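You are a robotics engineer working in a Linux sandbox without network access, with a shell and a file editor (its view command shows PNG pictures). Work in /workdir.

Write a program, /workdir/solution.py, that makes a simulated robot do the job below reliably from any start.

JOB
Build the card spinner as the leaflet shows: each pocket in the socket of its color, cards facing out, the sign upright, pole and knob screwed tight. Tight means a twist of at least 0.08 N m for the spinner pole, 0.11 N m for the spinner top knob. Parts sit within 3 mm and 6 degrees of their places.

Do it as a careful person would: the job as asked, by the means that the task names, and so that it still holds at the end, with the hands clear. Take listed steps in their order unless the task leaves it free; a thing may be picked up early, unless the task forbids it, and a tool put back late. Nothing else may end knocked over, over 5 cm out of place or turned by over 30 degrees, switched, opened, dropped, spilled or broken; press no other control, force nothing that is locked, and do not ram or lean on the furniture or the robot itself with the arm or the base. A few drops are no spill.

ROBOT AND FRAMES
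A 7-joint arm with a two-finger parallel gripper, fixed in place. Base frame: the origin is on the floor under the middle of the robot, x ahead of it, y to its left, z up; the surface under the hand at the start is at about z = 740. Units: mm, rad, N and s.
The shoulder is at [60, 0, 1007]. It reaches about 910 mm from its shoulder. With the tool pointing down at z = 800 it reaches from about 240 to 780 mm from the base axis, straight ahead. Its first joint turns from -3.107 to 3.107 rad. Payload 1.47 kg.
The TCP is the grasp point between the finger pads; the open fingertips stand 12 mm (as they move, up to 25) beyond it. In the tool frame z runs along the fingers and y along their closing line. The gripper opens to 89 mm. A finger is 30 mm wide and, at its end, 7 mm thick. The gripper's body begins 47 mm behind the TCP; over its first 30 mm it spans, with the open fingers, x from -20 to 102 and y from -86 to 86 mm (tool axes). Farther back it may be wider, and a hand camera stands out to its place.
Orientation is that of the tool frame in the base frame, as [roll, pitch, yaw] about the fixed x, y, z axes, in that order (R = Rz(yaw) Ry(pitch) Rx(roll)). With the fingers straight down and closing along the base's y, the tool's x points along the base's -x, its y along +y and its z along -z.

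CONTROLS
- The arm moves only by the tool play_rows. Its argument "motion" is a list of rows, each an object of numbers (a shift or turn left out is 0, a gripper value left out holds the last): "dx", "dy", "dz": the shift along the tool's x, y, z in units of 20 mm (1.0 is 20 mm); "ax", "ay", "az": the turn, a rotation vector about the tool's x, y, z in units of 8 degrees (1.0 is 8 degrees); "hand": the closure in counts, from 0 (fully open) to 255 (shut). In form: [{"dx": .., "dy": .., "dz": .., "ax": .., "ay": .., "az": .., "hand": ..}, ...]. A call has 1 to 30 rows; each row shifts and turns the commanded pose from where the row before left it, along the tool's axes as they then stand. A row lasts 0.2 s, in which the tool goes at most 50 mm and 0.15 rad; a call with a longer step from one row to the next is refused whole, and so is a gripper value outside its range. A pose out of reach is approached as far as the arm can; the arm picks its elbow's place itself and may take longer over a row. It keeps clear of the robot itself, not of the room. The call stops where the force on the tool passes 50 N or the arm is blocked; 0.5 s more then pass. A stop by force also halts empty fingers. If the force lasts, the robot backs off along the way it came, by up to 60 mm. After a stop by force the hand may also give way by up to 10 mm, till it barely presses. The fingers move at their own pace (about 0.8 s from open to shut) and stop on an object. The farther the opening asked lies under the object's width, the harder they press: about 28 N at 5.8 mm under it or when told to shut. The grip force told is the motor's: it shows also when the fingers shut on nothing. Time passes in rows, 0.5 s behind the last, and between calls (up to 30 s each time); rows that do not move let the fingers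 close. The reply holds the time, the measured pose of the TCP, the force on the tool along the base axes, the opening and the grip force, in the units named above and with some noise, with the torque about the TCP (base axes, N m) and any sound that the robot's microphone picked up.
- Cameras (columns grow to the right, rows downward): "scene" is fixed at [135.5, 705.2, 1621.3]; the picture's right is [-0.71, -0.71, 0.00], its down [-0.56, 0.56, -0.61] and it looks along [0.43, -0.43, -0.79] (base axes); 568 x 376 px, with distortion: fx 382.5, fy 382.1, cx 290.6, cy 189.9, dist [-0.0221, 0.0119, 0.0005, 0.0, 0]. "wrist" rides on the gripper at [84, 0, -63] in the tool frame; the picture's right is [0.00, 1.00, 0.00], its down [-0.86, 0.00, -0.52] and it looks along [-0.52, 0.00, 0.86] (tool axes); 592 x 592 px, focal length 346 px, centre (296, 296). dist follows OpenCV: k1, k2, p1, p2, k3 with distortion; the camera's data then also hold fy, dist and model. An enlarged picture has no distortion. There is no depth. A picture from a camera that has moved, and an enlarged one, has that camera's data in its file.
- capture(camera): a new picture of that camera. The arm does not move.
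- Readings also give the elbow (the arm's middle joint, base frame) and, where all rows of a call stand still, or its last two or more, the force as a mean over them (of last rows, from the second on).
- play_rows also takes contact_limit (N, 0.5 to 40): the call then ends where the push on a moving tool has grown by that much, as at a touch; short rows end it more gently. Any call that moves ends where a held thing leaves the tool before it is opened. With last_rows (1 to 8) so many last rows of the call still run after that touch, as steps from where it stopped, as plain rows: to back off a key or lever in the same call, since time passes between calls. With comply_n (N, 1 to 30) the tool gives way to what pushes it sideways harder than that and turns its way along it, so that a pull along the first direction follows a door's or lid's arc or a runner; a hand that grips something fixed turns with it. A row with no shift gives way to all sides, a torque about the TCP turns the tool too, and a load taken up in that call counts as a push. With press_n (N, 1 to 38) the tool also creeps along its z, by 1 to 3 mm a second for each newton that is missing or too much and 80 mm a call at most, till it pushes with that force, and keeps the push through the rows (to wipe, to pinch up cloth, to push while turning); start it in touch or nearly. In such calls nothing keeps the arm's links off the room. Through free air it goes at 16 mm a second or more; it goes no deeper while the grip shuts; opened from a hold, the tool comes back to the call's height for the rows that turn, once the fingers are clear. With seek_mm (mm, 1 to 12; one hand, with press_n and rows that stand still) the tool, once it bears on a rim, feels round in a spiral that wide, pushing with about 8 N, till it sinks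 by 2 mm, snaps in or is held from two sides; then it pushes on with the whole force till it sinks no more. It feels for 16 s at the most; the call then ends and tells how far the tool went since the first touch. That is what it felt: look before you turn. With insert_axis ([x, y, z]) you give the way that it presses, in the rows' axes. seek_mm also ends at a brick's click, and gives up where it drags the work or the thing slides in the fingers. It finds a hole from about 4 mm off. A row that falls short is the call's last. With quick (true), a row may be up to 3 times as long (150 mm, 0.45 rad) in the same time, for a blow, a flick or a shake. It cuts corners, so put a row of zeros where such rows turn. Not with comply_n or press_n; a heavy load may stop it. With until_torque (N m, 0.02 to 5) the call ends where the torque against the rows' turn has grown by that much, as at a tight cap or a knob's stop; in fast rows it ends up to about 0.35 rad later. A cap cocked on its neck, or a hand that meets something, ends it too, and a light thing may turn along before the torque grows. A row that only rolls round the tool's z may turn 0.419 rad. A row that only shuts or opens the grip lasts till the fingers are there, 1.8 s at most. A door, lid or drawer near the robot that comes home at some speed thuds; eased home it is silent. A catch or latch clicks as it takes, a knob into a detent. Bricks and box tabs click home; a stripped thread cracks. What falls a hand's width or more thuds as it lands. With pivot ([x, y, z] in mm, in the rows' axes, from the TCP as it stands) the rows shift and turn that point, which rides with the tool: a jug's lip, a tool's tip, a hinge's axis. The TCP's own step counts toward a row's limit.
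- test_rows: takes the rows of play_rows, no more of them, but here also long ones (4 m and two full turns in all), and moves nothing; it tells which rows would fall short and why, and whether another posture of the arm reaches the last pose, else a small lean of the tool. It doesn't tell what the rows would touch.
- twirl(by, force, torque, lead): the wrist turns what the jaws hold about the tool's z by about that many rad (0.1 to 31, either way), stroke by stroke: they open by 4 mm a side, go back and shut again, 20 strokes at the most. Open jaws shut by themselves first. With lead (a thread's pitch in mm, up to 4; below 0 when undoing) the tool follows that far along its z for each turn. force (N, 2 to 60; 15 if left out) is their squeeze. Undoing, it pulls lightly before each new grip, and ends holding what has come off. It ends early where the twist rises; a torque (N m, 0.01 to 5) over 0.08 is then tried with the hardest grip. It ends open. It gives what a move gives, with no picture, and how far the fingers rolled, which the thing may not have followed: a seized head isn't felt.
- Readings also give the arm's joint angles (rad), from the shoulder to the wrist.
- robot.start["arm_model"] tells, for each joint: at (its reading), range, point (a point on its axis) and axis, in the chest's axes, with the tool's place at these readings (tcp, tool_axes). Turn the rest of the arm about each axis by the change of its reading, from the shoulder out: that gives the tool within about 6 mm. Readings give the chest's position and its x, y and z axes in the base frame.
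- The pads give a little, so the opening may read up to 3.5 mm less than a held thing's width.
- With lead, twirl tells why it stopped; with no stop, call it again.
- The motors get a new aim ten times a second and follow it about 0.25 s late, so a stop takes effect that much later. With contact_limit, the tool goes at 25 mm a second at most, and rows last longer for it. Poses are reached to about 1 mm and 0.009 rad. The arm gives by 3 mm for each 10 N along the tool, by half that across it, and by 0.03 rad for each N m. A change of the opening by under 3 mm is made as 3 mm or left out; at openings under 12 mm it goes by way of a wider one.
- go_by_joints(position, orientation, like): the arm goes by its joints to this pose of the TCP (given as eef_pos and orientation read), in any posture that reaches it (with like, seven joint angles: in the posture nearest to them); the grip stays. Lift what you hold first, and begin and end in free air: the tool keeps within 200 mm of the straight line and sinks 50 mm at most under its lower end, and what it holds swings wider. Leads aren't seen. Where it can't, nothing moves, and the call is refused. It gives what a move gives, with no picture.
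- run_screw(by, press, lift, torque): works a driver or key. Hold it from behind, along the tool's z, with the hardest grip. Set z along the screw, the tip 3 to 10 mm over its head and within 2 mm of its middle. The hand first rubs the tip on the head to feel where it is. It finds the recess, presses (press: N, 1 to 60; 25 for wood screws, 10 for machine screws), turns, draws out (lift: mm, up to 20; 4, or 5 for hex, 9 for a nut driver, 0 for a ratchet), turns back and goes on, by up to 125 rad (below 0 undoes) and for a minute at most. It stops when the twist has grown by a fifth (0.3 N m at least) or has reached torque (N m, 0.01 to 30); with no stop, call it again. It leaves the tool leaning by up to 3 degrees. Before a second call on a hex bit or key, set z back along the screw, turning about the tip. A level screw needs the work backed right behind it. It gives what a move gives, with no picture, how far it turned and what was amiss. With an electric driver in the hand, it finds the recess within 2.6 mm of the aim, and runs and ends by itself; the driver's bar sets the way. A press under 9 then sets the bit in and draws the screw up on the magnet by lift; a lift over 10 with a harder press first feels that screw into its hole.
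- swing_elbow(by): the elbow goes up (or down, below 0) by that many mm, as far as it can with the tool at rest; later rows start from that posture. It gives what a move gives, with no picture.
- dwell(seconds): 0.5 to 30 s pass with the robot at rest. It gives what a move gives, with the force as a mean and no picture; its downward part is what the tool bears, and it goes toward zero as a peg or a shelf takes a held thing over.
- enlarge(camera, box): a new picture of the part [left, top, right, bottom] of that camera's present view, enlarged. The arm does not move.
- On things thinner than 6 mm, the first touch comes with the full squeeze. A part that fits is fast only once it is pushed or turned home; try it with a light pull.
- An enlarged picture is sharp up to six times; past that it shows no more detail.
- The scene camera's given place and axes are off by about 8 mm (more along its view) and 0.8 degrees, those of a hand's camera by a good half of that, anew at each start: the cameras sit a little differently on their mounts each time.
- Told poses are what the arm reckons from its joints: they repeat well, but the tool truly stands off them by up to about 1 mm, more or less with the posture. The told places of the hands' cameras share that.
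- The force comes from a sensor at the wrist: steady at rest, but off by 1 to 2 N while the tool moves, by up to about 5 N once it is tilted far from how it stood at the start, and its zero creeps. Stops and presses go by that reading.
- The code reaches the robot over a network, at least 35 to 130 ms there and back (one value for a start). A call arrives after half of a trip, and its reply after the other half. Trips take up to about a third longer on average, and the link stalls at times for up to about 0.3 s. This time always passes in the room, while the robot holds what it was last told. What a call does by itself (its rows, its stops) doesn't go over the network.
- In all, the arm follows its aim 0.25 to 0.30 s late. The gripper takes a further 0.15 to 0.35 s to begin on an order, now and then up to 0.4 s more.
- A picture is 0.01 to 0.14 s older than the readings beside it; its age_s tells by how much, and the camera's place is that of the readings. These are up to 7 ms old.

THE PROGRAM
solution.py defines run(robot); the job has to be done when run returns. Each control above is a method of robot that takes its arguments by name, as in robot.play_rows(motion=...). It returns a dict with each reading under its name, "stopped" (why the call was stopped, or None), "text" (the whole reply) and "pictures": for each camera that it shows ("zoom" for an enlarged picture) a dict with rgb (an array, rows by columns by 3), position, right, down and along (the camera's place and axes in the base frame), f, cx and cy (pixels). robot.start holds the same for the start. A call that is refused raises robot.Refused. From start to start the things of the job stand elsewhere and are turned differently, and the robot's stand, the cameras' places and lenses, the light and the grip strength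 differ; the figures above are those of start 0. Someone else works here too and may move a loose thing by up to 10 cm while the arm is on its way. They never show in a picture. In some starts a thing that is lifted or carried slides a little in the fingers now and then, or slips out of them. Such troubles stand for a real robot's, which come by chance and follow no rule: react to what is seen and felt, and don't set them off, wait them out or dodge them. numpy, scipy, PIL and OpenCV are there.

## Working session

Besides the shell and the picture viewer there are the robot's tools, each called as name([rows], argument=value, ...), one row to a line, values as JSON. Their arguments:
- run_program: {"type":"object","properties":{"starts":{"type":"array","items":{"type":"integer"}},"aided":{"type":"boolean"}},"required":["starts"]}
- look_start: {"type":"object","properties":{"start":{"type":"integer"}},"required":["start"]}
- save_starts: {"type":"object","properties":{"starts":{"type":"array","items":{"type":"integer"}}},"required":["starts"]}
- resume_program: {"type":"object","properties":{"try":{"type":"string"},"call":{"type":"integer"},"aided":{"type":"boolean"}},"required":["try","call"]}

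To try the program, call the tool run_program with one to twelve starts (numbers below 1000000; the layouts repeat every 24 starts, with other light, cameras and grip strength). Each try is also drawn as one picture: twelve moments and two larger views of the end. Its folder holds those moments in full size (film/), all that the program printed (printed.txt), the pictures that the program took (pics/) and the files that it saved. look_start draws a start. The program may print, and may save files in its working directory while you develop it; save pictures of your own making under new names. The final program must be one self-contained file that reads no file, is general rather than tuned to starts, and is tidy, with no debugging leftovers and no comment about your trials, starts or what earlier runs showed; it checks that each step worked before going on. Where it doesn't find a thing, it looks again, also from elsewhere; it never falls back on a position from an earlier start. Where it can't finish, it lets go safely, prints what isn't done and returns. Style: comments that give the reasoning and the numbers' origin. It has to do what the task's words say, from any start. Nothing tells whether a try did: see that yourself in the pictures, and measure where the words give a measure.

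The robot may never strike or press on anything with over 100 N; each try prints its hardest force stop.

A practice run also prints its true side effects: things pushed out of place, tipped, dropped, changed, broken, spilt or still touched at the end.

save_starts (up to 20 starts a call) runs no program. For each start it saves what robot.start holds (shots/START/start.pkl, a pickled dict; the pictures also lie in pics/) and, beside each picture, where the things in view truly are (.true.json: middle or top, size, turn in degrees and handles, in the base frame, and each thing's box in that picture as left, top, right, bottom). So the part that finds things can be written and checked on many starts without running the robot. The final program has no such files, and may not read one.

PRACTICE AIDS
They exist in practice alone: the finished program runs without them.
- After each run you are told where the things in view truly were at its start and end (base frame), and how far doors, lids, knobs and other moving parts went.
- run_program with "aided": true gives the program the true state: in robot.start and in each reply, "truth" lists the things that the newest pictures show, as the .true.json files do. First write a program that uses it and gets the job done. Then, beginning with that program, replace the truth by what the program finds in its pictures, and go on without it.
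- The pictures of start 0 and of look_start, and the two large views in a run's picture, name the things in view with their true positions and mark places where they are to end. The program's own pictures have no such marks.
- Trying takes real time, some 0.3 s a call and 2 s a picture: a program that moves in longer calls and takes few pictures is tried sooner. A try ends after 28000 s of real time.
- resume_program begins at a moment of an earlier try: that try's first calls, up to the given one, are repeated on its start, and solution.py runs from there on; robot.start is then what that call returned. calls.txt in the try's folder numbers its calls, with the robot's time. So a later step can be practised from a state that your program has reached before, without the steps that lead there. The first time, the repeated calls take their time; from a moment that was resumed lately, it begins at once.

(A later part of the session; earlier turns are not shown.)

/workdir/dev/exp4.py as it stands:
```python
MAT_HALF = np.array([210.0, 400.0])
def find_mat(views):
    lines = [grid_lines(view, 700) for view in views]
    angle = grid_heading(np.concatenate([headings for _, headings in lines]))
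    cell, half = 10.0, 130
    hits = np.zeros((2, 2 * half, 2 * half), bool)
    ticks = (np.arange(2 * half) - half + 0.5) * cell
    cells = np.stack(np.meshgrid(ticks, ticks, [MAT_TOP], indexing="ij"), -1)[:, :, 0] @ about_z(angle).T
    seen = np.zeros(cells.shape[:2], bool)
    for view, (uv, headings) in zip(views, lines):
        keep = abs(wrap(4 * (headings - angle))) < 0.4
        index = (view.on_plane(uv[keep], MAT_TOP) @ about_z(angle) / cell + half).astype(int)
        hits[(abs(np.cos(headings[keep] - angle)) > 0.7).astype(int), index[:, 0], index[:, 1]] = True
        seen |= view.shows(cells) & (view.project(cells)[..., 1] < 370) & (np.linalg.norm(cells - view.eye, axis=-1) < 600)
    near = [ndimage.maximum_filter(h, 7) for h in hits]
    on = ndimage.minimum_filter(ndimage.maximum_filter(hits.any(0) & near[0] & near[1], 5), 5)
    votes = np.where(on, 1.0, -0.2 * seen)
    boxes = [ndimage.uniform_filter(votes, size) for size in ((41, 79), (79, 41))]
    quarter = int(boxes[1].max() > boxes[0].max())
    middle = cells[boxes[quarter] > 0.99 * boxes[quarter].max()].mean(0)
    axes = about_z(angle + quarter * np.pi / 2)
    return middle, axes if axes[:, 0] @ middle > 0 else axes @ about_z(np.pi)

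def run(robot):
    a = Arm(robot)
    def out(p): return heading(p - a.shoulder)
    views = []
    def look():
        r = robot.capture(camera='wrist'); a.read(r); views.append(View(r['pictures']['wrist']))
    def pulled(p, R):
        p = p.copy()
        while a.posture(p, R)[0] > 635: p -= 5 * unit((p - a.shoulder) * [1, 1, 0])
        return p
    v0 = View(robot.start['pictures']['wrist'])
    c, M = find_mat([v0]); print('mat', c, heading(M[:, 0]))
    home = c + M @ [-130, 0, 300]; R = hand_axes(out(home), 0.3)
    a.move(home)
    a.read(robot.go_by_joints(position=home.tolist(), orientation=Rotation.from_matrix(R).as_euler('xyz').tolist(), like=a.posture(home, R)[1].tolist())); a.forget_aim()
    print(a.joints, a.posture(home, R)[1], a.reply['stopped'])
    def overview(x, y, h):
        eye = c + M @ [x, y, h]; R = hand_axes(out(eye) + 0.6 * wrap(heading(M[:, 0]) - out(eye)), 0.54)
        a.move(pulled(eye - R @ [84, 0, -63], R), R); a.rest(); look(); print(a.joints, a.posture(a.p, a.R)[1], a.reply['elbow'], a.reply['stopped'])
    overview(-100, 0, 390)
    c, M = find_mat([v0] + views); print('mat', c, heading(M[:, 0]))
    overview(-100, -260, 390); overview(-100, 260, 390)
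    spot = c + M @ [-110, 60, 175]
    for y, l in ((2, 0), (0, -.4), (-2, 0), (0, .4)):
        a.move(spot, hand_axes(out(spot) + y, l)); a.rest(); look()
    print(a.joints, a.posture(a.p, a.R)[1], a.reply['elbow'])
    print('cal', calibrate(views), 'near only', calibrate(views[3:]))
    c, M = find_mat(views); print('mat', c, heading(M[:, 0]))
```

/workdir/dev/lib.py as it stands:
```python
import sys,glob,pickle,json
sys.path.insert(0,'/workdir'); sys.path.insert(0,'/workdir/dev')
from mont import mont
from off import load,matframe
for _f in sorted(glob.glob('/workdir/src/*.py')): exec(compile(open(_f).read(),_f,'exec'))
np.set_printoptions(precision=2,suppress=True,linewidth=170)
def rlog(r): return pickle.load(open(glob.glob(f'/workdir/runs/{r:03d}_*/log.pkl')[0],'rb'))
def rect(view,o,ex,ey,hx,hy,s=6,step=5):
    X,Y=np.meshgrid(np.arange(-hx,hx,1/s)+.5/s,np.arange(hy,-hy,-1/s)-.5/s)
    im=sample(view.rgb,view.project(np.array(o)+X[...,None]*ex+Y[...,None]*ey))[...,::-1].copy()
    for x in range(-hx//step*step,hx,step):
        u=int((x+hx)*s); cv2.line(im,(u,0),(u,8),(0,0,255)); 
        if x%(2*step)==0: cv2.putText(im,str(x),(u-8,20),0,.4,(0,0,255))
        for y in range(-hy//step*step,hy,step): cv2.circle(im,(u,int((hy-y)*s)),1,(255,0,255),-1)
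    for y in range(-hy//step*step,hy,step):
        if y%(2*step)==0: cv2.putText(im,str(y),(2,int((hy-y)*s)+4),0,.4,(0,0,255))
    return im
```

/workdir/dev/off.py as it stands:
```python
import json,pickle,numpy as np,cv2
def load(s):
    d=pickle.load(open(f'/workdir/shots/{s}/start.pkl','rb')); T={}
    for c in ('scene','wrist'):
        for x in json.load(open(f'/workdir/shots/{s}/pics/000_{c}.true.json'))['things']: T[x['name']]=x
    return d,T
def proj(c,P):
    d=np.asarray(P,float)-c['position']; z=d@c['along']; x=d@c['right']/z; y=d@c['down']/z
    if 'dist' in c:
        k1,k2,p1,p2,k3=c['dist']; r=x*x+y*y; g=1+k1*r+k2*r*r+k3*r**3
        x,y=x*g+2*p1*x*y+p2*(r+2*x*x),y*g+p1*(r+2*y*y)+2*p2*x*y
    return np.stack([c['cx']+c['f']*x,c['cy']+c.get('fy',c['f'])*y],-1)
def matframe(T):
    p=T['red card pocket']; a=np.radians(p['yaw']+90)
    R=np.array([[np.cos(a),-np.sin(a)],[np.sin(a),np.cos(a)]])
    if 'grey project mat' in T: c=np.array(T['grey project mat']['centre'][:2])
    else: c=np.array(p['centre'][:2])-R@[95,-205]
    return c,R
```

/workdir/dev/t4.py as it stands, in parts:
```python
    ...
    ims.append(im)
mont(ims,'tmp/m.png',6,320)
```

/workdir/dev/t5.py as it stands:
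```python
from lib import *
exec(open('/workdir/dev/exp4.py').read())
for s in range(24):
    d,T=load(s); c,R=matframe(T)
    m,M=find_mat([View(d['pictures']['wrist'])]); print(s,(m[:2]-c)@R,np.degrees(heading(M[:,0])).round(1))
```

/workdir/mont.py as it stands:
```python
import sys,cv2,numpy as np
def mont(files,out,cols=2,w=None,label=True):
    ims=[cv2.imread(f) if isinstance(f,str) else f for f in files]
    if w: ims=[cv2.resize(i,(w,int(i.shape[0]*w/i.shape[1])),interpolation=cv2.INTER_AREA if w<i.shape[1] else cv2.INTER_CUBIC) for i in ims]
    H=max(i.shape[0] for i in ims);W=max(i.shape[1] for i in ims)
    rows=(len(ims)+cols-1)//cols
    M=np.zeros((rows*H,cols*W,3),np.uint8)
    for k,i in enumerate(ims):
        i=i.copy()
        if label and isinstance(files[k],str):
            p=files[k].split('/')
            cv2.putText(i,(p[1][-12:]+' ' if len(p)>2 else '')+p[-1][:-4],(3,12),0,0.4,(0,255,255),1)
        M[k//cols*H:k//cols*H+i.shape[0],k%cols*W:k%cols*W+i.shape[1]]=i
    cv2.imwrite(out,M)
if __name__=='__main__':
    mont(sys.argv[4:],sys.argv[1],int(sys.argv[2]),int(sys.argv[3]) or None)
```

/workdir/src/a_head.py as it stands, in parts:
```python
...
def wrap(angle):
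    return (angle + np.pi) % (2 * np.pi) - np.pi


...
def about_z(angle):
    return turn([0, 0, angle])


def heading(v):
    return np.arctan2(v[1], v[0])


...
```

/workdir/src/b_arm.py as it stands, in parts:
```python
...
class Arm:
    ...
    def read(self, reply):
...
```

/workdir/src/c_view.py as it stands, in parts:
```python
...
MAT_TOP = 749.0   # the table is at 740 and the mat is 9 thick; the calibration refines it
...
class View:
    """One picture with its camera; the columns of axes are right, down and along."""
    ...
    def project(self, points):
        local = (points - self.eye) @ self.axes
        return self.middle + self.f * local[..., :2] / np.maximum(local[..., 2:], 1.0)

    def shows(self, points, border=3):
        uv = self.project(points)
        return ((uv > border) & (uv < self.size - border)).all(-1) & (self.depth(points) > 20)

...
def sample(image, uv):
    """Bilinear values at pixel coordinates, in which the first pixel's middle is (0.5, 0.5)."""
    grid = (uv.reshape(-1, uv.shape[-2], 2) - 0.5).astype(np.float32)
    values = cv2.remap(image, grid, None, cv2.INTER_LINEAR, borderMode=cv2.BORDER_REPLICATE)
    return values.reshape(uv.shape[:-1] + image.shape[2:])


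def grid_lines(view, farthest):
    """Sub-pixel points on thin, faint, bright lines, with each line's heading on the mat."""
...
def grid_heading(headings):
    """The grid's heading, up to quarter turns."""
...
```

```bash
cd /workdir && python3 - <<'E'
p='dev/exp4.py'; s=open(p).read()
a=s.index("    near = [ndimage"); b=s.index("def run(robot)")
s=s[:a]+'''    on = hits.any(0) & ndimage.maximum_filter(hits[0], 7) & ndimage.maximum_filter(hits[1], 7)
    votes = on - 0.05 * (seen & ~ndimage.maximum_filter(on, 7))
    # The robot stands before one of the long sides.
    quarter = round(wrap(heading(cells[on].mean(0)) - angle) / (np.pi / 2))
    box = ndimage.uniform_filter(votes, (79, 41) if quarter % 2 else (41, 79))
    return cells[box > 0.99 * box.max()].mean(0), about_z(angle + quarter * np.pi / 2)

'''+s[b:]
open(p,'w').write(s)
E
python3 dev/t5.py
```

```text
0 [ -8.95 -21.05] 0.2
1 [-6.66 42.87] -0.3
2 [   1.39 -102.3 ] 45.9
3 [-28.21 -40.32] 0.1
4 [  1.85 -27.65] 0.2
5 [-46.58  46.76] -0.0
6 [-21.35 -39.7 ] -0.6
7 [ 12.38 -22.37] -0.3
8 [-15.95 -40.  ] -0.5
9 [  3.23 -29.85] 0.1
10 [-149.19  -39.51] 0.1
11 [-49.5  -37.65] -0.0
12 [ 1.07 72.28] 0.2
13 [ -57.85 -203.03] -0.9
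14 [-21.53  54.47] -0.5
15 [ 2.19 51.07] 0.2
16 [ -58.44 -345.69] -0.7
17 [-44.22 -29.28] -0.0
18 [ -6.83 -32.93] -0.5
19 [-16.64  50.85] -0.0
20 [2.78 0.44] 0.0
21 [-94.08  32.69] 0.1
22 [-21.82  25.11] -0.5
23 [-10.82  27.94] -0.2
```

```bash
cd /workdir && cat > dev/t5.py <<'E'
from lib import *
src=open('/workdir/dev/exp4.py').read().replace("    # The robot stands","    IM.append(np.dstack([hits[0]*255,hits[1]*255,on*255+seen*~on*50]).astype(np.uint8)[110:230,70:220][::-1,::-1])\n    # The robot stands")
IM=[]
exec(src)
for s in (10,13,16,11,21,19):
    d,T=load(s); c,R=matframe(T)
    m,M=find_mat([View(d['pictures']['wrist'])]); print(s,(m[:2]-c)@R,np.degrees(heading(M[:,0])).round(1))
mont([cv2.resize(i,None,fx=3,fy=3,interpolation=0) for i in IM],'tmp/m.png',3)
E
python3 dev/t5.py
```

```text
10 [-149.19  -39.51] 0.1
13 [ -57.85 -203.03] -0.9
16 [ -58.44 -345.69] -0.7
11 [-49.5  -37.65] -0.0
21 [-94.08  32.69] 0.1
19 [-16.64  50.85] -0.0
```

View /workdir/tmp/m.png

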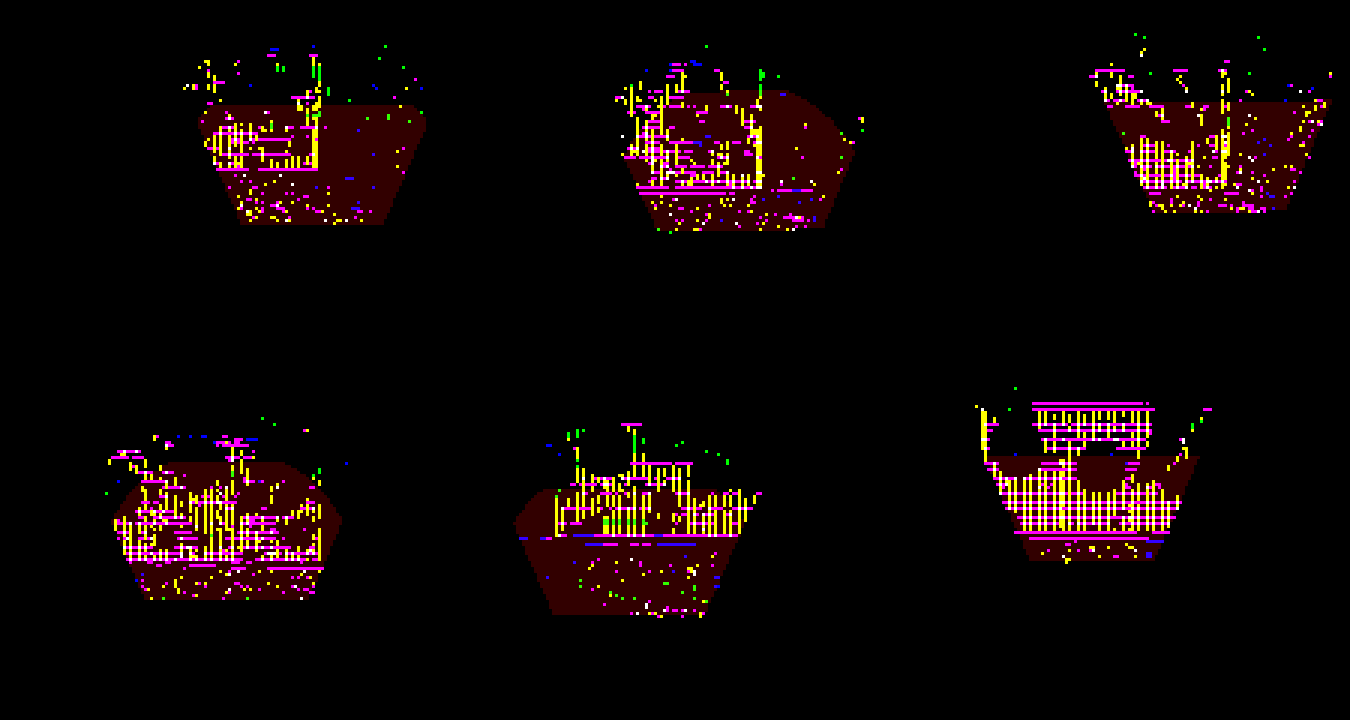

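```bash
cd /workdir && python3 - <<'E'
p='dev/exp4.py'; s=open(p).read()
a=s.index("def find_mat"); b=s.index("def run(robot)")
s=s[:a]+'''def find_mat(views):
    lines = [grid_lines(view, 700) for view in views]
    angle = grid_heading(np.concatenate([headings for _, headings in lines]))
    ticks = np.arange(-1300, 1300, 5.0)
    cells = np.stack(np.meshgrid(ticks, ticks, [MAT_TOP], indexing="ij"), -1)[:, :, 0] @ about_z(angle).T
    votes, seen = np.zeros((2,) + cells.shape[:2])
    for view, (uv, headings) in zip(views, lines):
        smooth = cv2.GaussianBlur(view.log, (0, 0), 2.5)
        colour = np.median(sample(smooth, uv[None, abs(wrap(4 * (headings - angle))) < 0.3])[0], axis=0)
        off = sample(smooth, view.project(cells)) - colour
        like = (abs(off.mean(-1)) < 0.25) & (np.ptp(off, axis=-1) < 0.07)
        shown = view.shows(cells) & (view.project(cells)[..., 1] < 370)
        votes += shown * np.where(like, 1.0, -0.5)
        seen += shown
    votes /= np.maximum(seen, 1)
    # The robot stands before one of the long sides, which tells when only one end is seen.
    found = []
    for quarter in range(4):
        axes = about_z(angle + quarter * np.pi / 2)
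        box = ndimage.uniform_filter(votes, (161, 85) if quarter % 2 else (85, 161))
        middle = cells[box > 0.99 * box.max()].mean(0)
        found.append((box.max() * (1 + 0.3 * np.cos(heading(middle) - heading(axes[:, 0]))), middle, axes))
    return max(found, key=lambda f: f[0])[1:]

'''+s[b:]
open(p,'w').write(s)
E
cat > dev/t5.py <<'E'
from lib import *
exec(open('/workdir/dev/exp4.py').read())
for s in range(24):
    d,T=load(s); c,R=matframe(T)
    m,M=find_mat([View(d['pictures']['wrist'])]); print(s,(m[:2]-c)@R,np.degrees(heading(M[:,0])).round(1))
E
time python3 dev/t5.py
```

```text
0 [3.85 1.28] 0.2
1 [-16.21   1.47] -0.3
2 [1.01 4.37] 45.9
3 [-10.74  -5.3 ] 0.1
4 [-0.77  2.34] 0.2
5 [-0.99  6.05] -0.0
6 [-7.88  0.4 ] -0.6
7 [14.24 -3.06] -0.3
8 [ -4.12 -10.29] -0.5
9 [2.51 5.17] 0.1
10 [-10.22 -13.37] 0.1
11 [4.24 3.51] -0.0
12 [1.3  9.78] 0.2
13 [-0.06 -2.49] -0.9
14 [-8.74  5.47] -0.5
15 [ 6.34 13.09] 0.2
16 [-4.22 -2.68] -0.7
17 [-13.36 -17.22] -0.0
18 [-7.44 -8.32] -0.5
19 [ -5.44 144.4 ] -0.0
20 [  2.17 -15.18] 0.0
21 [-6.7   4.23] 0.1
22 [ -8.94 -26.07] -0.5
23 [ -9.18 -86.71] -0.2
real	0m3.062s
user	0m2.926s
sys	0m0.367s
```

```bash
cd /workdir && cat src/*.py dev/exp4.py dev/tail.py > solution.py
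```

```text
(no output)
```

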